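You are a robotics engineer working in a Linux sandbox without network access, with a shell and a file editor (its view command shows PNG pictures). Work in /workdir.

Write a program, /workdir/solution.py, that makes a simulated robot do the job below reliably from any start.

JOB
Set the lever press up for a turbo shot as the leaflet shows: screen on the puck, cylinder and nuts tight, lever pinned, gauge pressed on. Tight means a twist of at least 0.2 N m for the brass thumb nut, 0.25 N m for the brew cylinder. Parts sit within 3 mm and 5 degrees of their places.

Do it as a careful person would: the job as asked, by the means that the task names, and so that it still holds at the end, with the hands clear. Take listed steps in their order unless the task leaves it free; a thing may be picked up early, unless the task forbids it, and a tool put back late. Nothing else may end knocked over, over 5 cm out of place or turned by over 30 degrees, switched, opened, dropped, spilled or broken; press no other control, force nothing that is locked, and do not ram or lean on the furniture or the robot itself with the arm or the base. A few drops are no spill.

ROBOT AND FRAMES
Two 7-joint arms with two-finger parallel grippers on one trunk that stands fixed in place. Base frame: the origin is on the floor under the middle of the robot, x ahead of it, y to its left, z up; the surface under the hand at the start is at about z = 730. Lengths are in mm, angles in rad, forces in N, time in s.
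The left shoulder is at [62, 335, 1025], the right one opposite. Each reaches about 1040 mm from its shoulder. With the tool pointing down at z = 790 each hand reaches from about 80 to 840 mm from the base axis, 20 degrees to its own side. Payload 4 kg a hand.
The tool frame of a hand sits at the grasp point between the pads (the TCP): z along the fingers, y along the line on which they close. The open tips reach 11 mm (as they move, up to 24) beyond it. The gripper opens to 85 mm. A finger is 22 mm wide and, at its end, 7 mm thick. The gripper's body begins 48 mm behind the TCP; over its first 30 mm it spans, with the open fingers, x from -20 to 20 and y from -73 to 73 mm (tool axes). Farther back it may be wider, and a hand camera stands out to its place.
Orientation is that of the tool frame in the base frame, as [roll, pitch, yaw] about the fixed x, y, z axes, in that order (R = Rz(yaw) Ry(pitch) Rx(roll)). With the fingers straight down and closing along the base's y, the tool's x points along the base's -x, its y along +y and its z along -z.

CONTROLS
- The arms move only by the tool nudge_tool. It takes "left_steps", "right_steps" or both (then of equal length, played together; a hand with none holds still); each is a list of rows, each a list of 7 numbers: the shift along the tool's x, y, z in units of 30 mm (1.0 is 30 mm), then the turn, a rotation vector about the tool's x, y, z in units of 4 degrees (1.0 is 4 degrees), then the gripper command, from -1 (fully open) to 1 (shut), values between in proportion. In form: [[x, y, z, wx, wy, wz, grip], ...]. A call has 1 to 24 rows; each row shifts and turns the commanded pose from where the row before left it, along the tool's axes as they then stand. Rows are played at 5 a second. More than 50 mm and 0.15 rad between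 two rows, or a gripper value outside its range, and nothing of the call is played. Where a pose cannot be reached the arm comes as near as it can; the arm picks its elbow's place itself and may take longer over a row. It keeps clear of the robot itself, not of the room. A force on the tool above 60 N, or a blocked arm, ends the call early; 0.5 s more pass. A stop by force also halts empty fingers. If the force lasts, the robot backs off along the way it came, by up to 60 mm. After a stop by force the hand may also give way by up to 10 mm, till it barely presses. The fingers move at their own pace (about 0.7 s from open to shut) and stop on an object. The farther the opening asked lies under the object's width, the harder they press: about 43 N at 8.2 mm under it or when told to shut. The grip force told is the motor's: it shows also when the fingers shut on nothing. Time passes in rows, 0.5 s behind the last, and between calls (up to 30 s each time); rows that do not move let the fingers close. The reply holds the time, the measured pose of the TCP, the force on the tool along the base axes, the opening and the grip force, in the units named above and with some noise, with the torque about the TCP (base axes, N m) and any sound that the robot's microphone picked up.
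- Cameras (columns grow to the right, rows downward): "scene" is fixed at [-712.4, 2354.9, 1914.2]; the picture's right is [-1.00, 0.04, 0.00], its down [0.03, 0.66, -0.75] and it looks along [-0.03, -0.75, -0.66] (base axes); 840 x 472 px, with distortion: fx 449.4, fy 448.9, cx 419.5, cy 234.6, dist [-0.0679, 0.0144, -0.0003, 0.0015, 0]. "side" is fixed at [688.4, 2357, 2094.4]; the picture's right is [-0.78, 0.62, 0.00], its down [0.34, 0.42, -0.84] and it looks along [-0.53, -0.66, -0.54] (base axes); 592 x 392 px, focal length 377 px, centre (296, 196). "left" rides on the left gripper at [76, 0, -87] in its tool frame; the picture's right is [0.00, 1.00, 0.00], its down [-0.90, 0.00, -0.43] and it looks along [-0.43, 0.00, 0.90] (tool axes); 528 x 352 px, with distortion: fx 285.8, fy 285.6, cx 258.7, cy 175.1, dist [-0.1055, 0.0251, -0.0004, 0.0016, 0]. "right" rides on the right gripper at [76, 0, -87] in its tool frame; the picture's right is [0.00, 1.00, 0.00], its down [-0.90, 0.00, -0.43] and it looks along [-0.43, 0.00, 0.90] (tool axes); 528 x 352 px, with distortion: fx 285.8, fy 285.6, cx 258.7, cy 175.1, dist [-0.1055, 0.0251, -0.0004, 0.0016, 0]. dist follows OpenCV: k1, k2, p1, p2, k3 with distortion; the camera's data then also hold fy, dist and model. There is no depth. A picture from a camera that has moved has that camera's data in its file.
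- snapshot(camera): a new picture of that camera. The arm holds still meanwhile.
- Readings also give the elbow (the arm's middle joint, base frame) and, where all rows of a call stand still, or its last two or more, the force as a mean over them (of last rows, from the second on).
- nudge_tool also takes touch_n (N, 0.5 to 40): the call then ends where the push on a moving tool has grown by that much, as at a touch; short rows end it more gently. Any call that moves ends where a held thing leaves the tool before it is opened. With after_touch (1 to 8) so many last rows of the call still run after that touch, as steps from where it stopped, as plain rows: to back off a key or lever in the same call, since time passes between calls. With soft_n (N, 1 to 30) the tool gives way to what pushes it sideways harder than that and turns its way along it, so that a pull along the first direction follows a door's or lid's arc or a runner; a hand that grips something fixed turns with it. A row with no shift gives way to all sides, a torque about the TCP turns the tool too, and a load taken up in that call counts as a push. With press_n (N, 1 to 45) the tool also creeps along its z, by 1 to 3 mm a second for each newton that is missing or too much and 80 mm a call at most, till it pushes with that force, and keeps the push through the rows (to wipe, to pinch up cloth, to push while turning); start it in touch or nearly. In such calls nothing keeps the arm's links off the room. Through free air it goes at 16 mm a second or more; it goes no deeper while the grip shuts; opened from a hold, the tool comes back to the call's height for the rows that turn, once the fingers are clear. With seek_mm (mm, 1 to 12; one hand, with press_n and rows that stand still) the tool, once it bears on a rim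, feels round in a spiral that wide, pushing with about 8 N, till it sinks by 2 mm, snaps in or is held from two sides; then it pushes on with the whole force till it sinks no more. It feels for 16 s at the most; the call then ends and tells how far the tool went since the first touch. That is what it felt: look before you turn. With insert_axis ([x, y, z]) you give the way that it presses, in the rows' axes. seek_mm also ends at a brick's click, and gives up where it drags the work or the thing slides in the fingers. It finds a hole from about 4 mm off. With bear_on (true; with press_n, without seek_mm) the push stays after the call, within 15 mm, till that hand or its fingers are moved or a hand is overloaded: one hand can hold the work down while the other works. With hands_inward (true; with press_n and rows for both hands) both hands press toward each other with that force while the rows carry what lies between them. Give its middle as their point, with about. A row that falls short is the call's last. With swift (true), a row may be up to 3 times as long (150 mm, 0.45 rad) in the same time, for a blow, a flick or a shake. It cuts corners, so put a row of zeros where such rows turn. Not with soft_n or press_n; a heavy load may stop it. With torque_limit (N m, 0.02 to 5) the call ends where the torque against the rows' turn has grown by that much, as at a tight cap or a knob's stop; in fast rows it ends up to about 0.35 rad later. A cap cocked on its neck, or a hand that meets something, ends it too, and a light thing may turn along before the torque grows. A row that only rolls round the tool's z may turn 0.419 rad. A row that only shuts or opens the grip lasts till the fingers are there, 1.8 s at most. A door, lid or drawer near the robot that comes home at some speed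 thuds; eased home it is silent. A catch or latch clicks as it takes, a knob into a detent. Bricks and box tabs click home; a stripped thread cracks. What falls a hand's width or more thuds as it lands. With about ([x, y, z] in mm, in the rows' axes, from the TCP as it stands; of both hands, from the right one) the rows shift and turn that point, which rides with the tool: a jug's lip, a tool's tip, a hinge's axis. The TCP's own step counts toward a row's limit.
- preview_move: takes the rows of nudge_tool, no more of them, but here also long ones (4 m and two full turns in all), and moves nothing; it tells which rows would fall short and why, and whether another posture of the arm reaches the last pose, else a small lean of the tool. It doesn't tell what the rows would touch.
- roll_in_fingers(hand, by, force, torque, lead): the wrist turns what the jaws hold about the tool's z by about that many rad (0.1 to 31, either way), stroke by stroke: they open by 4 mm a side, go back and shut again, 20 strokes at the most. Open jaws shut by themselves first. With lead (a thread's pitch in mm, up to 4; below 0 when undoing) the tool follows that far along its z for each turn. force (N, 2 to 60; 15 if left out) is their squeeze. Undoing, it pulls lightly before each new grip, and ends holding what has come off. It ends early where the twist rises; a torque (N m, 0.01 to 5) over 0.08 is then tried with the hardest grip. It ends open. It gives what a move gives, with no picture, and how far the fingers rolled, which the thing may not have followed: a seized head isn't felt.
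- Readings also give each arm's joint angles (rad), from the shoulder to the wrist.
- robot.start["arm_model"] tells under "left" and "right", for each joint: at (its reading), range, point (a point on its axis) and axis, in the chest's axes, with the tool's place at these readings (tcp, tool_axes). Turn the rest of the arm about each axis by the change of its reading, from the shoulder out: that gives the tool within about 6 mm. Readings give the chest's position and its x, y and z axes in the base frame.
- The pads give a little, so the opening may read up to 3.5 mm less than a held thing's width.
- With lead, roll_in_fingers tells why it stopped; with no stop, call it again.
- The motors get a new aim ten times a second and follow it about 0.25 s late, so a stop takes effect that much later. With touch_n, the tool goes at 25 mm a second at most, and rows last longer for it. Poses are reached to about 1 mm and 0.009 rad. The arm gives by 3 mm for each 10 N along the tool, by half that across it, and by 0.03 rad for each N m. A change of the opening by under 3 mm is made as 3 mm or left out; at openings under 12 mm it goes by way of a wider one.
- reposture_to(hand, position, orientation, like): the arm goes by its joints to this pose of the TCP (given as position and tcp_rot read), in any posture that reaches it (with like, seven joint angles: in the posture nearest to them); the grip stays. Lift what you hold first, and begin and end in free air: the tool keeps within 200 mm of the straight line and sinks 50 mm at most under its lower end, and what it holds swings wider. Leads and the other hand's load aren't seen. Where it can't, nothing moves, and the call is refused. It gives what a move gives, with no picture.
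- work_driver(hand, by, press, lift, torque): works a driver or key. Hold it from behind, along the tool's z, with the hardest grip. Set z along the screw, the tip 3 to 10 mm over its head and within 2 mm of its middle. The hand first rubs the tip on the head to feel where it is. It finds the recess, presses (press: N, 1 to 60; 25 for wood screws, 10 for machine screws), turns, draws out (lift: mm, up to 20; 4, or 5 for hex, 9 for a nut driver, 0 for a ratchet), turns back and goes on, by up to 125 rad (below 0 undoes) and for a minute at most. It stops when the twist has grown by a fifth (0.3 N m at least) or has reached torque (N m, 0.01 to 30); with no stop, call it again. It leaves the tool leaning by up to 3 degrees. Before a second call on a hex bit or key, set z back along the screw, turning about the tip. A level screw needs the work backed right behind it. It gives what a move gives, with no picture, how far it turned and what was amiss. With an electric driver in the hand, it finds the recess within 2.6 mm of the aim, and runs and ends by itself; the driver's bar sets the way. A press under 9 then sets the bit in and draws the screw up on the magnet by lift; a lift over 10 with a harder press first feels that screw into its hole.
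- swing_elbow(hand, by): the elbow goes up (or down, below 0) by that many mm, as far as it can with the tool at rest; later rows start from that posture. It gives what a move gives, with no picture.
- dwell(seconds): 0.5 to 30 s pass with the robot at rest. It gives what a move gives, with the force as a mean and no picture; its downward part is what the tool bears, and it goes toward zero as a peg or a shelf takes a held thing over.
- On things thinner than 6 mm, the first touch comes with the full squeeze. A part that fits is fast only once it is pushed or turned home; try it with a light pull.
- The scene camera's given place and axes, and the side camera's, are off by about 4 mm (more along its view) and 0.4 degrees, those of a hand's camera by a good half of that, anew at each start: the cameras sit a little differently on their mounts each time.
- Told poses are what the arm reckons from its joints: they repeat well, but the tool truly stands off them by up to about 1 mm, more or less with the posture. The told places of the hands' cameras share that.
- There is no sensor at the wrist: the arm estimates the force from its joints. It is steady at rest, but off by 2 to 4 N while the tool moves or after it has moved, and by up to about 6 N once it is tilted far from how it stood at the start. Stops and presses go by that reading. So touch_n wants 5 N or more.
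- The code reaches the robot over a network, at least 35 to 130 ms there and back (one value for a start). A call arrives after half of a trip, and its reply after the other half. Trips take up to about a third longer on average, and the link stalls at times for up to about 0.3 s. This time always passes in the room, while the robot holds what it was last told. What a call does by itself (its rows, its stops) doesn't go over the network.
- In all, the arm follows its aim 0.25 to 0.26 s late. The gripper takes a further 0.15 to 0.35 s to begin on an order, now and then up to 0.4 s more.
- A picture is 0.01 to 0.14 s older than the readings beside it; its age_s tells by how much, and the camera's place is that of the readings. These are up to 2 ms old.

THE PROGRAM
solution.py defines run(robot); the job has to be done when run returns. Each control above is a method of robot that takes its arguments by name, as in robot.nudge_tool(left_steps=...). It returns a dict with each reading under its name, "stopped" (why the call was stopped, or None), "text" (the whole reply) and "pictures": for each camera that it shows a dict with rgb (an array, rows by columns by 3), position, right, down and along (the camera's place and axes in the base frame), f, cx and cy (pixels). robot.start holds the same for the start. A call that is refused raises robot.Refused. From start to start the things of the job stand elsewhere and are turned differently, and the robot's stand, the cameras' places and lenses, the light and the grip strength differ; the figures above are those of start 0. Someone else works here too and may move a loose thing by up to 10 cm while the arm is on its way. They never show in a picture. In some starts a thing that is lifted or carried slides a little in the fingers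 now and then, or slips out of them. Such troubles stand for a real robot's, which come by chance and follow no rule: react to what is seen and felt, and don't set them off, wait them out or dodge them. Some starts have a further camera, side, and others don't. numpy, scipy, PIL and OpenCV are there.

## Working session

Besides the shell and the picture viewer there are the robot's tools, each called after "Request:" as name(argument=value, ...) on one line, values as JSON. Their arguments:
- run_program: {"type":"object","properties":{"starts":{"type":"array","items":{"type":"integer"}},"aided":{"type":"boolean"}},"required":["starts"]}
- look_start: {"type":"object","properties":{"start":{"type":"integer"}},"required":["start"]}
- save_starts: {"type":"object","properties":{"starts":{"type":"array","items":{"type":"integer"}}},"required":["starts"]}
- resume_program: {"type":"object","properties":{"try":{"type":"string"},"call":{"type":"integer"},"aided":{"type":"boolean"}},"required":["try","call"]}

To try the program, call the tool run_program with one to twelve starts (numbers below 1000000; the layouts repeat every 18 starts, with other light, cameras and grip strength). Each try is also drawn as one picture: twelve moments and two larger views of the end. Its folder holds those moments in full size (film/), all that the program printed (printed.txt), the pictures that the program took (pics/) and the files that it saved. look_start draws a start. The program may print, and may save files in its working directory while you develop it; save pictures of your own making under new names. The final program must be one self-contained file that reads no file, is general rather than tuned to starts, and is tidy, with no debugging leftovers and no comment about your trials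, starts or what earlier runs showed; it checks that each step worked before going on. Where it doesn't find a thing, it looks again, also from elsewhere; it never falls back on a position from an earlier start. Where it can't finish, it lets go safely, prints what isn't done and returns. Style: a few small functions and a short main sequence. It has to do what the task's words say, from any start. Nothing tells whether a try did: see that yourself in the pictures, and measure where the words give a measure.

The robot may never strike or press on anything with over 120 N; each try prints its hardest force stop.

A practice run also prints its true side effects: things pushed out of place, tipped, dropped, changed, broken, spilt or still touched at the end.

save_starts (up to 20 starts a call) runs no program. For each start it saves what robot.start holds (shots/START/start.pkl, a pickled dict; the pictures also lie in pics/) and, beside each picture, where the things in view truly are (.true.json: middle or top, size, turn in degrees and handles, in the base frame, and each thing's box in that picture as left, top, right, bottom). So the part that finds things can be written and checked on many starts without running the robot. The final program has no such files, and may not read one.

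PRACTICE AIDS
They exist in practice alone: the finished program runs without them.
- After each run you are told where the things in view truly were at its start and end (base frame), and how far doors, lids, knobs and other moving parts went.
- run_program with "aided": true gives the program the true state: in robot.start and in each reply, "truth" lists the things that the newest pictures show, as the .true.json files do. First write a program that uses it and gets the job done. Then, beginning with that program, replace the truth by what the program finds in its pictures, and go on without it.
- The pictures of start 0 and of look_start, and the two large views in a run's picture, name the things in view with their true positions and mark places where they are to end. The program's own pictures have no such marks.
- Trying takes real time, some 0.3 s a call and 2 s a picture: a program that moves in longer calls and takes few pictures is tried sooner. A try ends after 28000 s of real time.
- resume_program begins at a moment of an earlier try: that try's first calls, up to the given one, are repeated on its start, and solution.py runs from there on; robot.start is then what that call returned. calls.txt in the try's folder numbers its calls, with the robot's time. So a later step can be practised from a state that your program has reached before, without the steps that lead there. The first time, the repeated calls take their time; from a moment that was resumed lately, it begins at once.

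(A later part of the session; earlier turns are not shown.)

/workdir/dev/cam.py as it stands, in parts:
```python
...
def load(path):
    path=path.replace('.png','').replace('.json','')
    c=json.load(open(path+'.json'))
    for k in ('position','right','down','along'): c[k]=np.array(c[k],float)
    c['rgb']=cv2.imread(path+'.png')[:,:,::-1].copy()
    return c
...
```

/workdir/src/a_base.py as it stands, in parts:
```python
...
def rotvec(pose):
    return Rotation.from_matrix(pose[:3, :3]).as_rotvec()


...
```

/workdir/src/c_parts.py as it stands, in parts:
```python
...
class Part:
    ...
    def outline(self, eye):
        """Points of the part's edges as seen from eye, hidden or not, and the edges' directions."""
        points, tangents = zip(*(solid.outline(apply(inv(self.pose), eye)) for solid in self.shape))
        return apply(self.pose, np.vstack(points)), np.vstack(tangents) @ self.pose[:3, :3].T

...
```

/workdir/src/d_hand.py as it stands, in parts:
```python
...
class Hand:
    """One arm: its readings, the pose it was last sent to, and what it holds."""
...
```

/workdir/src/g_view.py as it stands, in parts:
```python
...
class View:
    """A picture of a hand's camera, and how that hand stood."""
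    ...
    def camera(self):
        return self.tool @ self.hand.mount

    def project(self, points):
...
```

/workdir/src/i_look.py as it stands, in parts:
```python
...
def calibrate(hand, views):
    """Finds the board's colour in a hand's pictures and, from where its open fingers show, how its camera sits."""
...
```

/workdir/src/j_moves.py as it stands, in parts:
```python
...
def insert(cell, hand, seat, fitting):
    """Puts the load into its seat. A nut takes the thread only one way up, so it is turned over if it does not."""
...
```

```bash
cd /workdir; ls runs/043_start65; for s in 65 83 81; do echo "## $s"; grep -E "Trouble|Not done|SHORT|HEARD|Error|set down|improvise|hand_over|push 8|Off |STOP|=====" runs/043_start$s/printed.txt | cut -c1-170 | head -70; done
```

```text
calls.txt
film
film.png
log.pkl
pics
printed.txt
solution.py
states.pkl
step00.pkl
step01.pkl
step02.pkl
step03.pkl
step04.pkl
step05.pkl
step06.pkl
step07.pkl
step08.pkl
step09.pkl
step10.pkl
step11.pkl
step12.pkl
step13.pkl
step14.pkl
step15.pkl
step16.pkl
step17.pkl
step18.pkl
## 65
  2   13 ===== 0 get_ready pics 0 cpu 1
 30   48 ===== 1 install scale 0 -12 pics 12 cpu 55
 38   91    STOP in row 4 (left hand): the held thing left the tool; the commanded pose is now the measured one
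Trouble: the scale slipped out of the fingers.
 62  148    STOP in row 4 (left hand): the held thing left the tool; the commanded pose is now the measured one
Trouble: the scale slipped out of the fingers.
113  289 push 8 {'seek_mm': 4} moved [-2.1  1.6 -2.5]
114  306 push 8 {'seek_mm': 4} moved [ 1.1 -0.3  0.2]
117  308 ===== 2 install glass pics 41 cpu 139
137  344 ===== 3 install pillar -100 pics 45 cpu 141
154  380 ===== 4 install pillar 100 pics 49 cpu 143
173  421 Off 2 0 pillar 1.3mm 0.6deg m=0.58 [-0.1 -0.6 -1.2] seat e=(-0.1 0.7 0.0) t0/0
173  421 ===== 5 install bridge pics 54 cpu 145
190  457 ===== 6 install nut -100 pics 58 cpu 148
207  491 ===== 7 screw_down nut -100 pics 62 cpu 150
311  688 ===== 8 install nut 100 pics 64 cpu 153
315  697 improvise nut tilt 34 ('left', np.float64(1.7), 27.5, 'lean 8->27') cpu 5
331  736 set down nut [450. 171. 747.] cpu 2
346  766 ===== 9 screw_down nut 100 pics 71 cpu 163
384  886 ===== 10 clear_front pics 73 cpu 164
386  895 ===== 11 install portafilter pics 73 cpu 165
401  922 ===== 12 install basket pics 77 cpu 167
417  955 ===== 13 install screen pics 81 cpu 170
Trouble: the screen is not as it was thought to lie.
454 1026 ===== 14 install cylinder pics 93 cpu 178
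470 1057 ===== 15 screw_down cylinder pics 97 cpu 180
492 1108 ===== 16 install piston pics 99 cpu 183
501 1126    STOP in row 4 (right hand): the held thing left the tool; the commanded pose is now the measured one
Trouble: the piston slipped out of the fingers.
533 1191 ===== 17 hinge_lever pics 111 cpu 199
543 1214    HEARD thud
543 1214    STOP in row 14 (left hand): the held thing left the tool; the commanded pose is now the measured one
Trouble: the pin slipped out of the fingers.
558 1243 improvise pin tilt 0 ('left', np.float64(7.2), 42, 'lean 22->113') cpu 4
569 1273 improvise pin tilt 23 ('right', np.float64(4.8), 42, 'lean 92->21') cpu 6
576 1296 hand_over left -> right pin e=(-0.4 -2.7 1.2) t23/40
577 1302    HEARD thud, thud
577 1302    STOP in row 15 (right hand): the held thing left the tool; the commanded pose is now the measured one
Trouble: the pin slipped out of the fingers.
578 1306    HEARD thud
Trouble: the pin is nowhere to be seen.
Trouble: the pin is nowhere to be seen.
Trouble: the pin is nowhere to be seen.
Trouble: the pin is nowhere to be seen.
Trouble: the pin is nowhere to be seen.
Trouble: the pin is nowhere to be seen.
Trouble: the pin is nowhere to be seen.
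Not done: lever and pin, gauge
1022 2514 ===== 18 recover pics 294 cpu 688
## 83
  2   13 ===== 0 get_ready pics 0 cpu 1
 30   50 ===== 1 install scale 0 -12 pics 12 cpu 55
 45  107 ===== 2 install glass pics 16 cpu 57
 63  143 ===== 3 install pillar -100 pics 20 cpu 59
 80  179 ===== 4 install pillar 100 pics 24 cpu 61
 99  221 Off 2 0 pillar 0.5mm 0.5deg m=0.67 [-0.  -0.1 -0.5] seat e=(-0.4 0.0 0.0) t0/0
 99  221 ===== 5 install bridge pics 29 cpu 63
116  258 ===== 6 install nut -100 pics 33 cpu 66
133  292 ===== 7 screw_down nut -100 pics 37 cpu 68
241  510 ===== 8 install nut 100 pics 39 cpu 71
243  520 improvise nut tilt 33 ('left', np.float64(1.5), 27.5, 'lean 13->22') cpu 5
259  558 set down nut [450. 170. 747.] cpu 2
274  589 ===== 9 screw_down nut 100 pics 46 cpu 81
310  711 ===== 10 clear_front pics 48 cpu 83
312  721 ===== 11 install portafilter pics 48 cpu 83
325  762 push 8 {'seek_mm': 4} moved [-1.8  1.5 -1.8]
333  774 ===== 12 install basket pics 53 cpu 86
349  808 ===== 13 install screen pics 57 cpu 89
365  839 ===== 14 install cylinder pics 61 cpu 91
382  872 ===== 15 screw_down cylinder pics 65 cpu 94
404  925 ===== 16 install piston pics 67 cpu 96
420  959 ===== 17 hinge_lever pics 71 cpu 99
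443 1029 push 8 {'seek_mm': 4} moved [ 0.8  0.6 -8.3]
458 1067    STOP in row 3 (left hand): it sank and bears again, or is held from two sides; the commanded pose is now th
458 1067 push 8 {'seek_mm': 4} moved [28.  -2.1 -1.7]
462 1074    HEARD thud
466 1079 Off 2 0 lever 5.3mm 11.3deg m=0.12 [ 0.4 -5.3 -0.5] seat e=(60.1 90.5 208.4) y+10.7 t2/170
468 1083 Off 3 0 lever 4.0mm 2.8deg m=0.14 [ 3.8 -0.9 -1. ] seat e=(60.5 90.6 208.4) y+11.0 t2/170
468 1083 Off 3 6 lever 6.8mm 7.9deg m=0.16 [5.6 0.4 3.8] seat e=(60.5 90.6 208.4) y+11.0 t2/170
Trouble: the lever is not in its seat.
474 1100 Off 2 0 lever 3.4mm 2.6deg m=0.13 [-2.6 -1.5  1.6] seat e=(60.7 91.3 208.4) y+10.8 t2/170
476 1104 Off 3 0 lever 2.6mm 2.1deg m=0.14 [-2.2 -0.7  1.2] seat e=(60.8 91.2 208.4) y+10.8 t2/170
476 1104 Off 3 6 lever 29.4mm 11.8deg m=0.19 [ 10.4 -27.2   3.4] seat e=(60.8 91.2 208.4) y+10.8 t2/170
Trouble: the lever is not in its seat.
481 1118 Off 2 0 lever 2.3mm 2.1deg m=0.12 [-2.1 -0.9  0.5] seat e=(60.9 91.2 208.4) y+10.8 t2/170
484 1130 Off 3 0 lever 2.1mm 0.9deg m=0.13 [-1.9 -0.7  0.7] seat e=(60.9 91.1 208.4) y+10.8 t2/170
484 1130 Off 3 6 lever 15.8mm 21.7deg m=0.14 [ 4.7 15.   1.8] seat e=(60.9 91.1 208.4) y+10.8 t2/170
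Trouble: the lever is not in its seat.
490 1146 Off 2 0 lever 2.8mm 1.8deg m=0.14 [-2.6 -0.7  1. ] seat e=(60.8 91.2 208.4) y+10.8 t2/170
493 1156 Off 3 0 lever 1.7mm 1.9deg m=0.14 [-1.6 -0.6  0.3] seat e=(60.8 91.1 208.4) y+10.8 t2/170
493 1156 Off 3 6 lever 21.7mm 30.6deg m=0.17 [12.6 17.6 -0.8] seat e=(60.8 91.1 208.4) y+10.8 t2/170
Trouble: the lever is not in its seat.
498 1170 Off 2 0 lever 3.9mm 3.2deg m=0.13 [-2.9 -1.4  2.1] seat e=(60.7 91.2 208.4) y+10.8 t2/170
501 1180 Off 3 0 lever 2.8mm 2.6deg m=0.14 [-2.5 -0.4  1.1] seat e=(60.7 91.2 208.4) y+10.8 t2/170
501 1180 Off 3 6 lever 17.7mm 5.3deg m=0.14 [ 9.5 14.8 -1.8] seat e=(60.7 91.2 208.4) y+10.8 t2/170
Trouble: the lever is not in its seat.
506 1194 Off 2 0 lever 3.1mm 4.2deg m=0.13 [-2.5  1.   1.6] seat e=(60.9 91.2 208.4) y+10.8 t2/170
509 1204 Off 3 0 lever 2.3mm 0.9deg m=0.13 [-2.  -0.9  0.6] seat e=(61.0 91.1 208.4) y+10.8 t2/170
509 1204 Off 3 6 lever 19.4mm 10.7deg m=0.15 [13.4 13.9 -2.1] seat e=(61.0 91.1 208.4) y+10.8 t2/170
Trouble: the lever is not in its seat.
514 1218 Off 2 0 lever 2.8mm 2.7deg m=0.14 [-2.5 -1.   1. ] seat e=(60.7 91.4 208.4) y+10.8 t2/170
517 1228 Off 3 0 lever 1.8mm 1.0deg m=0.14 [-1.7 -0.5  0.4] seat e=(60.9 91.3 208.4) y+10.8 t2/170
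517 1228 Off 3 6 lever 20.2mm 6.4deg m=0.13 [14.1 14.4 -1.2] seat e=(60.9 91.3 208.4) y+10.8 t2/170
Trouble: the lever is not in its seat.
522 1242 Off 2 0 lever 4.6mm 3.0deg m=0.14 [-3.2 -2.3  2.3] seat e=(60.7 91.4 208.4) y+10.8 t2/170
525 1253 Off 3 0 lever 2.0mm 1.4deg m=0.13 [-1.8 -0.7  0.2] seat e=(60.7 91.3 208.4) y+10.7 t2/170
525 1253 Off 3 6 lever 19.8mm 34.1deg m=0.17 [12.1 15.7  0.1] seat e=(60.7 91.3 208.4) y+10.7 t2/170
Trouble: the lever is not in its seat.
530 1267 Off 2 0 lever 2.1mm 1.5deg m=0.13 [-1.9 -0.7  0.2] seat e=(60.7 91.1 208.4) y+10.7 t2/170
533 1277 Off 3 0 lever 2.0mm 0.8deg m=0.13 [-1.8 -0.7  0.6] seat e=(60.8 91.1 208.4) y+10.7 t2/170
533 1277 Off 3 6 lever 21.8mm 14.3deg m=0.15 [ 9.9 18.7  5.1] seat e=(60.8 91.1 208.4) y+10.7 t2/170
Trouble: the lever is not in its seat.
Not done: lever and pin, gauge
533 1277 ===== 18 recover pics 106 cpu 166
## 81
  2   15 ===== 0 get_ready pics 0 cpu 1
 30   50 ===== 1 install scale 0 -12 pics 12 cpu 99
 43  123 push 8 {'seek_mm': 4} moved [-2.  -0.6  0. ]
 46  126 ===== 2 install glass pics 16 cpu 101
Trouble: the glass is not as it was thought to lie.
 82  194 ===== 3 install pillar -100 pics 28 cpu 113
 97  236    STOP in row 3 (left hand): it sank and bears again, or is held from two sides; the commanded pose is now th
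 97  236 push 8 {'seek_mm': 4} moved [ -0.9  -0.5 -29.3]
Trouble: the pillar does not go into its seat.
118  292 set down pillar [416. -52. 795.] cpu 1
131  328 push 8 {'seek_mm': 4} moved [  0.2  -1.1 -78.7]
132  337    STOP in row 3 (left hand): it sank and bears again, or is held from two sides; the commanded pose is now th
132  337 push 8 {'seek_mm': 4} moved [ 0.9 -0.2 -3.5]
137  344 Off 2 0 pillar 3.3mm 0.5deg m=0.63 [ 0.3 -0.3 -3.2] seat e=(-1.5 3.9 0.0) t0/0
139  348 Off 3 0 pillar 3.3mm 0.5deg m=0.63 [ 0.1 -0.2 -3.3] seat e=(-1.3 3.7 0.0) t0/0
139  348 Off 3 6 pillar 3.4mm 0.5deg m=0.63 [ 0.1 -0.2 -3.4] seat e=(-1.3 3.7 0.0) t0/0
139  348 ===== 4 install pillar 100 pics 40 cpu 120
Trouble: the pillar is not as it was thought to lie.
173  435 push 8 {'seek_mm': 4} moved [-0.7 -0.6 -7.6]
176  438 ===== 5 install bridge pics 52 cpu 130
Trouble: the bridge does not go into its seat.
211  511 set down bridge [463. 280. 797.] cpu 2
Trouble: the bridge does not go into its seat.
243  575 set down bridge [463. 280. 797.] cpu 2
Trouble: the bridge does not go into its seat.
275  640 set down bridge [463. 280. 797.] cpu 2
Trouble: the bridge does not go into its seat.
307  704 set down bridge [463. 280. 797.] cpu 2
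Trouble: the bridge does not go into its seat.
340  772 set down bridge [463. 280. 797.] cpu 2
363  812 Off 2 0 bridge 2.1mm 0.5deg m=0.62 [-0.  -0.  -2.1] seat e=(3.3 -0.4 -0.4) y-0.3 t0/0
363  812 ===== 6 install nut -100 pics 88 cpu 159
377  843    STOP in row 3 (left hand): it sank and bears again, or is held from two sides; the commanded pose is now th
377  843 push 8 {'seek_mm': 4} moved [-1.8  1.7 -9.9]
383  856    STOP in row 3 (left hand): it sank and bears again, or is held from two sides; the commanded pose is now th
383  856 push 8 {'seek_mm': 4} moved [-1.3  2.3 -9.9]
389  868    STOP in row 3 (left hand): it sank and bears again, or is held from two sides; the commanded pose is now th
389  868 push 8 {'seek_mm': 4} moved [ -1.2   1.8 -10.3]
391  871    STOP in row 3 (left hand): the held thing left the tool; the commanded pose is now the measured one
Trouble: the nut slipped out of the fingers.
Trouble: the nut is not as it was thought to lie.
402  892 Off 2 0 nut 1.3mm 0.5deg m=0.10 [-0.5  1.1  0.3] seat e=(4.7 -15.7 0.0) t0/0
404  897 Off 3 0 nut 1.2mm 0.2deg m=0.15 [-0.7  1.  -0.1] seat e=(4.7 -15.7 0.0) t0/0
404  897 Off 3 6 nut 18.7mm 5.7deg m=0.52 [-4.3 17.9  3.2] seat e=(4.7 -15.7 0.0) t0/0
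Trouble: the nut sits askew.
Trouble: the nut is not as it was thought to lie.
475 1069 push 8 {'seek_mm': 4} moved [-0.8 -1.2 -0.8]
491 1113 push 8 {'seek_mm': 4} moved [ 0.6  0.4 -0.5]
497 1137 push 8 {'seek_mm': 4} moved [-1.3 -0.5 -1.2]
500 1142 improvise nut tilt 91 ('right', np.float64(1.4), 27.5, 'lean 89->3') cpu 6
508 1168 hand_over left -> right nut e=(2.1 -5.3 0.0) t91/90
516 1185 set down nut [416. -52. 747.] cpu 2
Trouble: the nut does not go into its seat.
529 1227 push 8 {'seek_mm': 4} moved [-1.2 -0.7 -1.6]
530 1243 push 8 {'seek_mm': 4} moved [ 0.2  1.7 -1. ]
536 1266 push 8 {'seek_mm': 4} moved [-1.5 -3.9 -0.5]
542 1290 push 8 {'seek_mm': 4} moved [ 2.5 -4.3  0. ]
545 1295 improvise nut tilt 92 ('right', np.float64(1.1), 27.5, 'lean 88->0') cpu 6
553 1319 hand_over left -> right nut e=(1.0 0.1 -0.1) t92/89
561 1337 set down nut [416. -52. 747.] cpu 2
Trouble: the nut does not go into its seat.
574 1378 push 8 {'seek_mm': 4} moved [ 0.5  1.1 -1.1]
580 1401 push 8 {'seek_mm': 4} moved [ 0.   0.9 -1.1]
586 1419 push 8 {'seek_mm': 4} moved [ 5.3 11.7 -0.4]
589 1424 improvise nut tilt 88 ('right', np.float64(1.7), 27.5, 'lean 92->0') cpu 7
598 1454 hand_over left -> right nut e=(1.9 -6.0 0.3) t88/89
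605 1472 set down nut [416. -52. 747.] cpu 2
Trouble: the nut does not go into its seat.
618 1513 push 8 {'seek_mm': 4} moved [ 0.3  1.2 -1.7]
619 1530 push 8 {'seek_mm': 4} moved [ 1.6  1.4 -0.9]
```

```bash
cd /workdir && grep -n "hasattr" dev/*.py | head; sed -n 1,200p runs/043_start81/printed.txt | cut -c1-170 | head -95
```

```text
dev/bundle.py:21:    w=v.read[v.h+'_opening'] if hasattr(v,'read') else 85
dev/bundle.py:47:        if not hasattr(v,'tool0'): v.tool0=v.tool.copy(); v.e=np.zeros(3)
dev/wrap.py:113:    if not hasattr(robot,'set'): S.file=open('log.txt','w')
  2   15 ===== 0 get_ready pics 0 cpu 1
 30   50 find 97s missing ['pin']  true [[(443, 136, 748, 0)]]
 30   50 ===== 1 install scale 0 -12 pics 12 cpu 99
 30   50 plan scale right cost 1.56 lean 0 cpu 0.1
 34   88 examine scale m=0.65 d=6.9/0.0 e=(0.3 -0.2 1.6) y+0.3 t0/0
 38   96 took w=58.0
 40  101 load m=0.66 d= [-0.2 -0.1  0. ] [ 0.1 -0.6  0.1] e=(0.3 0.1 0.3) y+0.1 t1/0
 40  101 press True m=0.75 d= [ 1.3 -3.8  0. ] -0.1 base e=(-0.2 -0.0 -0.5) y+0.0 t0/0 cpu 0.1
 42  106 advance left=0.7 xyz [1.  0.8 0.7] F [-1.  1.  0.]
 43  123 push 8 {'seek_mm': 4} moved [-2.  -0.6  0. ]
 46  126 press True m=0.69 d= [0.  0.1 0. ] -0.0 base e=(-0.2 0.1 -0.5) y+0.0 t0/0 cpu 0.2
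 46  126 misfit scale 1.5mm 0.5deg m=0.73 [-1.5 -0.1  0.3] seat e=(1.3 -0.1 0.5) y+0.0 t0/0
 46  126 ===== 2 install glass pics 16 cpu 101
 47  131 plan glass left cost 0.06 lean 0 cpu 0.1
Trouble: the glass is not as it was thought to lie.
 59  147 find 1s missing [] [('glass', 446, 367, 771, 0)] true [[(448, 363, 771, 0)]]
 67  160 study glass [446. 367. 771.] True m=0.50 [449. 365. 771.] e=(0.9 2.3 0.0) t0/0 true [(448, 363, 771, 0)] cpu 9
 67  160 plan glass left cost 0.06 lean 0 cpu 10.1
 71  174 examine glass m=0.38 d=3.9/0.0 e=(-2.9 1.6 0.0) t0/0
 75  181 took w=55.6
 77  187 load m=0.27 d= [ 0.  -0.2  0.1] [-0.2 -0.   0. ] e=(-1.4 2.2 0.2) t0/0
 77  187 press True m=0.53 d= [-1.8  3.7  0. ] -0.2 base e=(-2.0 3.8 -0.5) y-0.2 t0/0 cpu 0.1
 79  192 advance left=-0.1 xyz [ 0.5 -0.3 -0.1] F [-1.  2.  2.]
 82  194 press True m=0.51 d= [0.4 1.1 0. ] 0.1 base e=(-1.5 4.9 -0.5) y-0.0 t0/0 cpu 0.3
 82  194 misfit glass 2.1mm 0.5deg m=0.34 [ 0.7  0.4 -2. ] seat e=(-1.1 3.2 0.0) t0/0
 82  194 ===== 3 install pillar -100 pics 28 cpu 113
 83  199 plan pillar left cost 0.12 lean 0 cpu 0.1
 87  205 examine pillar m=0.64 d=1.2/0.0 e=(-3.4 1.3 0.0) t0/0
 91  212 took w=21.9
 93  216 load m=0.60 d= [-1.9 -1.5  4.6] [ 0.3 -0.9  0. ] e=(-2.8 3.2 -4.0) t1/1
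 93  216 press True m=0.57 d= [-2. -0.  0.] -0.3 base e=(-3.6 4.9 -0.5) y-0.3 t0/0 cpu 0.2
 96  225 advance left=24.4 xyz [ 0.5 -1.4 24.4] F [ 1. -2.  2.]
 97  236    STOP in row 3 (left hand): it sank and bears again, or is held from two sides; the commanded pose is now th
 97  236 push 8 {'seek_mm': 4} moved [ -0.9  -0.5 -29.3]
100  241 load m=0.65 d= [-0.7 -0.4 -0.1] [ 0. -1.  0.] e=(-2.9 2.9 -5.3) t1/1
100  241 press True m=0.57 d= [ 0.3 -0.6  0. ] 0.0 base e=(-3.3 4.4 -0.5) y-0.3 t0/0 cpu 0.2
103  252 advance left=-4.8 xyz [-0.5 -0.9 -4.8] F [2. 2. 4.]
106  257 load m=0.64 d= [ 0.5 -0.1 -0.2] [0.1 0.7 0. ] e=(-3.1 3.8 -5.0) t1/2
106  257 press True m=0.56 d= [-0.3  0.3  0. ] 0.1 base e=(-3.6 4.7 -0.5) y-0.2 t0/0 cpu 0.2
109  269 advance left=-4.6 xyz [-0.2 -1.3 -4.6] F [-2.  1.  4.]
Trouble: the pillar does not go into its seat.
112  278 load m=0.73 d= [-0.1  0.  -0.1] [ 0.  -0.3 -0. ] e=(-1.9 -2.0 -4.3) t0/1
114  282 advance left=-3.9 xyz [ 0.7 -0.4 -3.9] F [1. 1. 3.]
118  292 set down pillar [416. -52. 795.] cpu 1
118  292 plan pillar left cost 0.03 lean 0 cpu 0.1
122  298 examine pillar m=0.59 d=6.2/0.0 e=(1.1 2.8 -0.0) t0/0
126  305 took w=21.2
128  309 load m=0.44 d= [ 0.1 -0.6  0.1] [ 0.7 -0.4  0. ] e=(-0.9 2.6 -0.6) t1/0
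128  309 press True m=0.56 d= [-0.1  0.6  0. ] -0.1 base e=(-3.7 5.3 -0.5) y-0.3 t0/0 cpu 0.2
130  316 advance left=82.1 xyz [ 2.1 -2.4 82.1] F [ 2. -1.  1.]
131  328 push 8 {'seek_mm': 4} moved [  0.2  -1.1 -78.7]
132  337    STOP in row 3 (left hand): it sank and bears again, or is held from two sides; the commanded pose is now th
132  337 push 8 {'seek_mm': 4} moved [ 0.9 -0.2 -3.5]
135  340 press True m=0.47 d= [ 0.4 -1.4  0. ] 0.1 base e=(-3.3 2.9 -0.5) y-0.2 t0/0 cpu 0.3
135  340 misfit pillar 3.4mm 0.5deg m=0.62 [ 0.6 -0.5 -3.3] seat e=(-2.0 4.1 0.0) t0/0
137  344 press True m=0.45 d= [ 0.3 -0.3  0. ] -0.1 base e=(-3.0 2.6 -0.5) y-0.3 t0/0 cpu 0.4
137  344 Off 2 0 pillar 3.3mm 0.5deg m=0.63 [ 0.3 -0.3 -3.2] seat e=(-1.5 3.9 0.0) t0/0
139  348 press True m=0.47 d= [ 0.1 -0.2  0. ] -0.1 base e=(-2.9 2.5 -0.5) y-0.4 t0/0 cpu 0.7
139  348 Off 3 0 pillar 3.3mm 0.5deg m=0.63 [ 0.1 -0.2 -3.3] seat e=(-1.3 3.7 0.0) t0/0
139  348 Off 3 6 pillar 3.4mm 0.5deg m=0.63 [ 0.1 -0.2 -3.4] seat e=(-1.3 3.7 0.0) t0/0
139  348 ===== 4 install pillar 100 pics 40 cpu 120
140  352 plan pillar left cost 0.62 lean 15 cpu 0.2
Trouble: the pillar is not as it was thought to lie.
152  368 find 1s missing [] [('pillar', 633, 439, 795, 0)] true [[(635, 436, 795, 0), (549, 157, 819, 0)]]
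159  381 study pillar [633. 439. 795.] True m=0.69 [633. 439. 795.] e=(-2.3 2.9 0.0) t0/0 true [(635, 436, 795, 0), (549, 157, 819, 0)] cpu 7
159  381 plan pillar left cost 0.62 lean 15 cpu 8.0
163  394 examine pillar m=0.50 d=0.8/0.0 e=(-2.0 2.1 0.0) t0/0
167  401 took w=21.9
169  406 load m=0.36 d= [-0.  -0.6  0. ] [ 0.6 -0.1  0.3] e=(0.0 2.5 0.1) t1/0
169  406 press True m=0.61 d= [3.1 1.8 0. ] 0.4 base e=(0.2 4.2 -0.5) y+0.0 t0/0 cpu 0.2
172  417 advance left=7.1 xyz [-1.1 -1.6  7.1] F [-1. -0.  0.]
173  435 push 8 {'seek_mm': 4} moved [-0.7 -0.6 -7.6]
176  438 press True m=0.61 d= [-0.8 -0.7  0. ] -0.1 base e=(-0.6 4.5 -0.5) y-0.1 t0/0 cpu 0.3
176  438 misfit pillar 2.1mm 0.3deg m=0.39 [ 0.4 -0.4 -2. ] seat e=(0.3 3.9 0.0) t0/0
176  438 ===== 5 install bridge pics 52 cpu 130
180  446 plan bridge left cost 0.08 lean 0 cpu 0.0
184  451 examine bridge m=0.62 d=2.4/0.1 e=(-4.9 3.2 -5.3) y-0.0 t0/0
188  459 took w=16.0
190  463 load m=0.60 d= [ 0.  -1.2  0.5] [0.8 0.  0.3] e=(-3.7 2.0 -4.8) y-0.3 t1/0
190  463 press True m=0.54 d= [-4.4 -0.8  0. ] -0.2 base e=(-5.0 3.7 -0.5) y-0.3 t0/0 cpu 0.2
192  470 advance left=-4.8 xyz [ 0.1  0.1 -4.8] F [-1. -1.  3.]
195  473 load m=0.66 d= [ 0.2 -0.6 -0.5] [-0.4  0.1 -0.1] e=(-3.6 2.5 -4.4) y-0.2 t1/1
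195  473 press True m=0.53 d= [ 0.1 -0.6  0. ] 0.1 base e=(-4.9 3.1 -0.5) y-0.3 t0/0 cpu 0.2
197  480 advance left=-4.5 xyz [-0.2  0.  -4.5] F [0. 2. 2.]
200  483 load m=0.67 d= [ 0.3 -0.2  0. ] [-0.   0.4 -0.1] e=(-3.3 3.1 -5.1) y-0.2 t0/0
200  483 press True m=0.51 d= [0.2 0.3 0. ] 0.0 base e=(-4.7 3.4 -0.5) y-0.2 t0/0 cpu 0.2
202  490 advance left=-4.8 xyz [-0.2 -0.  -4.8] F [-1.  2.  2.]
Trouble: the bridge does not go into its seat.
206  499 load m=0.68 d= [ 0.3  0.  -0.1] [-0.1  0.4 -0. ] e=(1.4 -2.2 -4.2) y+0.3 t0/0
208  503 advance left=-4.2 xyz [ 0.1 -0.5 -4.2] F [-0.  1.  1.]
211  511 set down bridge [463. 280. 797.] cpu 2
211  511 plan bridge left cost 1.42 lean 0 cpu 0.0
215  516 examine bridge m=0.60 d=5.7/0.1 e=(-2.9 1.7 -0.4) y+0.1 t0/0
219  523 took w=16.0
222  530 load m=0.70 d= [-1.  -1.9  4.1] [ 0.4  0.3 -0.1] e=(2.9 -0.6 -5.1) y-0.1 t0/0
```

```bash
cd /workdir && cat dev/load.py dev/lib0.py | head -80; cat dev/t_bias2.py | head -40; cat > /tmp/m.py <<'E'
import sys,glob,pickle; sys.path.insert(0,'/workdir/dev')
import load as P
from load import np,inv
np.set_printoptions(suppress=True,linewidth=200)
for d in sorted(glob.glob('/workdir/runs/04[23]*')+glob.glob('/workdir/runs/03[57]*')):
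    try: st=pickle.load(open(d+'/step01.pkl','rb'))
    except Exception as e: continue
    o=[]
    for m in st['mounts']:
        e=inv(P.MOUNT)@m; o.append(np.r_[e[:3,3],np.degrees(P.rotvec(e))].round(2))
    print(d[-11:],*o)
E
(ulimit -v 3000000; timeout 100 python3 /tmp/m.py)
```

```text
import sys,glob,os,pickle,time
sys.path.insert(0,'/workdir/dev')
for _f in sorted(glob.glob('/workdir/src/*.py')): exec(compile(open(_f).read(),_f,'exec'))
from lib0 import Rec, readlog
import numpy as np, cv2, pickle, os, sys
from scipy.spatial.transform import Rotation as Rot
def rpy(r): return Rot.from_euler('xyz',r).as_matrix()
DOWN=np.array([[-1.,0,0],[0,1,0],[0,0,-1]])
def Rz(d): return Rot.from_euler('z',d,degrees=True).as_matrix()
def Ry(d): return Rot.from_euler('y',d,degrees=True).as_matrix()
def Rx(d): return Rot.from_euler('x',d,degrees=True).as_matrix()
class B:
    def __init__(s,robot):
        s.r=robot; s.last=robot.start; s.g={'left':-1,'right':-1}; s.n=0
    def pose(s,h): return np.array(s.last[h+'_position'],float), rpy(s.last[h+'_tcp_rot'])
    def rows(s,h,p,R,step=40,ang=0.14):
        p0,R0=s.pose(h)
        rv=Rot.from_matrix(R0.T@R).as_rotvec()
        n=max(1,int(np.ceil(max(np.linalg.norm(p-p0)/step,np.linalg.norm(rv)/ang))))
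        out=[];Rc=R0
        for i in range(n):
            out.append([*(Rc.T@(p-p0)/n/30),*(rv/n/np.radians(4)),s.g[h]])
            Rc=Rc@Rot.from_rotvec(rv/n).as_matrix()
        return [[float(v) for v in r] for r in out]
    def go(s,h,p,R,step=40,**k):
        rows=s.rows(h,np.array(p,float),R,step)
        for i in range(0,len(rows),24):
            s.last=s.r.nudge_tool(**{h+'_steps':rows[i:i+24]},**k)
            if s.last['stopped']: print('stopped',s.last['stopped']);break
        return s.last
    def snap(s,h,name):
        s.shot=s.r.snapshot(camera=h)
        pic=s.shot['pictures'][h]
        return pic
    def lookR(s,target,dirv,dist,up):
        # camera looks along dirv at target, with image-down along -up
        a=np.array(dirv,float);a/=np.linalg.norm(a)
        d=-np.array(up,float);d-=a*(d@a);d/=np.linalg.norm(d)
        r=np.cross(d,a)
        C=np.array([[0,1,0],[-.902,0,-.4317],[-.4317,0,.902]]).T
        R=np.array([r,d,a]).T@C.T
        u,_,vt=np.linalg.svd(R);R=u@vt
        return np.array(target)-a*dist-R@np.array([76,0,-87.]),R
class Rec:
    """records every call of the robot to log.pkl"""
    def __init__(s,robot):
        s._r=robot; s.start=robot.start; s.Refused=robot.Refused; s.f=open('log.pkl','wb'); pickle.dump(('start',{},robot.start),s.f)
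    def __getattr__(s,n):
        def f(**k):
            r=getattr(s._r,n)(**k); pickle.dump((n,k,r),s.f); s.f.flush(); return r
        return f
def readlog(d):
    f=open(d+'/log.pkl','rb');L=[]
    while True:
        try: L.append(pickle.load(f))
        except EOFError: return L
np.set_printoptions(precision=2,suppress=True,linewidth=200)
import numpy as np,glob
np.set_printoptions(suppress=True,linewidth=150)
def solve(R):
    _,u,v,Z,dx,dy=R.T[:6];o=np.ones(len(u));z=0*o;k=np.radians(1)
    A=np.vstack([np.c_[o,z,-u,-k*Z*u*v,k*Z*(1+u*u),-k*Z*v],np.c_[z,o,-v,-k*Z*(1+v*v),k*Z*u*v,k*Z*u]]);b=np.r_[dx,dy];w=np.ones(len(b))
    for _ in range(5): x=np.linalg.lstsq(A*w[:,None],b*w,rcond=None)[0];e=b-A@x;w=1/np.sqrt(1+(e/1.)**2)
    return x.round(2),'rms %.2f -> %.2f'%(np.median(np.abs(b))*1.48,np.median(np.abs(e))*1.48),len(u)
A=[]
for f in sorted(glob.glob('/tmp/bias_*.npy')):
    R=np.load(f);A.append(R)
    for h in(0,1): print(f[10:-4],h,*solve(R[R[:,0]==h]))
A=np.vstack(A);print('all',*solve(A))
for h in(0,1): print('hand',h,*solve(A[A[:,0]==h]))
for lo,hi in((0,130),(130,190),(190,260),(260,430)): R=A[(A[:,3]>lo)&(A[:,3]<hi)];print(lo,hi,len(R),np.median(R[:,1:6],axis=0).round(2))
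035_start36 [-0.71  1.06  2.93 -0.08  0.05  0.19] [-1.71  1.36  0.72 -0.09  0.01  0.06]
035_start39 [ 0.16  0.8  -0.24 -0.07  0.06  0.09] [ 0.07  0.1  -0.31 -0.06  0.03 -0.02]
035_start40 [-1.2   0.17  0.61 -0.08  0.02  0.  ] [-0.07 -1.06  3.62 -0.08 -0.08  0.03]
035_start41 [ 1.02  1.23 -3.43 -0.14 -0.05 -0.15] [ 0.44 -2.55 -3.9   0.01 -0.   -0.04]
035_start42 [-1.98  2.13  0.66 -0.03  0.03  0.04] [-1.65  0.18  0.34  0.    0.02  0.05]
035_start43 [ 1.91 -1.69 -2.16 -0.04  0.11 -0.01] [ 1.93  3.27 -0.01 -0.16  0.03 -0.09]
035_start44 [-1.36  1.64  2.26 -0.13  0.05  0.04] [-3.33  1.1  -1.82 -0.08  0.02  0.13]
037_start45 [-2.56  0.15  2.38 -0.02 -0.02 -0.02] [-0.28 -0.75 -0.41 -0.06  0.05  0.06]
037_start46 [-1.28 -2.25  6.3   0.03  0.06  0.2 ] [-1.9  -2.09  5.45 -0.03  0.07  0.03]
037_start47 [-0.11 -0.4   0.8   0.01  0.11  0.07] [-1.06  0.94  6.02 -0.06  0.03  0.07]
037_start48 [-1.95  1.67  1.65 -0.01 -0.02 -0.02] [ 2.47 -1.28 -1.19  0.02  0.07 -0.07]
037_start49 [-1.03  0.7  -1.16 -0.07  0.09  0.06] [ 0.87  0.3   5.15 -0.08  0.05  0.  ]
037_start50 [-1.06  2.24  5.89 -0.08  0.08  0.07] [ 1.86 -0.79  0.79 -0.05  0.05 -0.1 ]
042_start63 [ 3.33  1.03 -2.04 -0.11  0.13 -0.07] [-2.07 -1.95  0.53 -0.   -0.01 -0.01]
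042_start64 [ 1.    2.24  3.15 -0.    0.13  0.15] [ 0.4  -2.28 -1.85  0.02 -0.05 -0.14]
042_start65 [-0.25  1.15 -1.05 -0.06  0.09  0.15] [-0.    0.81 -2.22  0.    0.22  0.27]
042_start66 [ 1.59 -0.34 -1.79 -0.01  0.   -0.11] [-0.75 -0.51 -2.31 -0.12  0.13  0.09]
042_start67 [ 0.44  0.13  0.27 -0.06  0.04  0.01] [ 0.09  2.83  3.06 -0.05  0.1   0.2 ]
042_start68 [-0.26  0.83 -0.41 -0.11  0.02 -0.01] [-0.87  0.4  -0.35 -0.09  0.09  0.09]
042_start69 [ 0.05 -0.96  3.49  0.   -0.04 -0.01] [ 0.75  1.8   3.25 -0.05 -0.03 -0.16]
042_start70 [ 0.6   0.52  4.41 -0.1  -0.04 -0.07] [ 1.08 -1.17 -1.8  -0.07 -0.05 -0.05]
043_start65 [-0.25  1.14 -1.05 -0.07  0.09  0.15] [ 0.01  0.8  -2.21  0.    0.22  0.27]
043_start70 [ 0.59  0.52  4.41 -0.1  -0.03 -0.08] [ 1.08 -1.16 -1.8  -0.07 -0.05 -0.05]
043_start76 [ 0.43  1.36 -6.84 -0.05  0.09 -0.01] [-0.12 -0.93  1.48 -0.01  0.    0.02]
043_start81 [ 1.57  0.76  0.81 -0.    0.09  0.01] [-1.1   0.33  1.14 -0.02 -0.02 -0.04]
043_start83 [ 0.56 -1.24 -2.4   0.01  0.13  0.07] [ 0.81  0.16 -0.68 -0.08  0.04 -0.07]
043_start88 [ 0.03  1.68  2.74 -0.02 -0.07 -0.14] [ 0.31  3.11  0.27 -0.16  0.09  0.  ]
```

```bash
cd /workdir && cat dev/rv2.py; cat > dev/t_pads.py <<'E'
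"""t_pads.py RUN side: overlay of the pad fit"""
import sys,glob,pickle; sys.path.insert(0,'/workdir/dev')
import load as P
from load import np,inv,cv2,readlog
class R: pass
def views_of(d,side,n=6):
    f=open(d+'/log.pkl','rb');r=R();r.start=pickle.load(f)[2];h=P.Hand(r,side);out=[]
    while len(out)<n:
        name,k,rep=pickle.load(f)
        if name=='snapshot':
            if k['camera']==side: out.append(P.View(h,rep['pictures'][side]))
        else: h.reading=rep
    return h,out
if __name__=='__main__':
    tiles=[]
    for a in sys.argv[1:]:
        d,side=a.split(':');h,V=views_of('/workdir/runs/'+d,side)
        P.calibrate(h,V);e=inv(P.MOUNT)@h.mount;print(a,e[:3,3].round(2),np.degrees(P.rotvec(e)).round(2))
        v=V[2];img=np.median([w.picture['rgb'] for w in V],axis=0).astype(np.uint8);img=(255*(img/255.)**.5).astype(np.uint8)
        pts,_=P.Part('pads',v.tool).outline(v.camera[:3,3]);px=v.project(pts);Z=6;row=[]
        for x0 in (70,340):
            t=cv2.resize(img[215:352,x0:x0+110],None,fx=Z,fy=Z,interpolation=cv2.INTER_CUBIC)
            for p in px: cv2.circle(t,tuple(((p-[x0,215]+.5)*Z).astype(int)),1,(255,0,0),-1)
            row.append(t)
        tiles.append(np.hstack(row))
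    cv2.imwrite('/workdir/v/a.png',np.vstack(tiles)[...,::-1])
E
(ulimit -v 3000000; timeout 100 python3 dev/t_pads.py 043_start81:left 043_start81:right)
```

```text
"""like rv.py for several runs: RUN/call:kinds:zoom"""
import sys; sys.path.insert(0,'/workdir/dev')
from rv import *
ims=[]
for a in sys.argv[1:]:
    r,a=a.split('/');n,kinds,z=(a.split(':')+['',''])[:3];c,v=scene(r,int(n));T=c.things()
    ps=[p for p in T if p.kind in kinds.split(',')] if kinds else [p for p in T if p.kind not in('board','leaflet')]
    if z:
        uv=v.project(apply(ps[0].pose,ps[0].middle));r=int(z);box=(uv[0]-r,uv[1]-r*2/3,uv[0]+r,uv[1]+r*2/3)
    else: box=(0,0,528,352)
    ims.append(draw(v,ps,T,size=750 if len(sys.argv)<6 else 500,box=box))
cv2.imwrite('/workdir/v/a.png',tile(ims,1 if len(ims)==1 else 2 if len(ims)<5 else 3))
043_start81:left [1.57 0.76 0.81] [-0.    0.09  0.01]
043_start81:right [-1.1   0.33  1.14] [-0.02 -0.02 -0.04]
```

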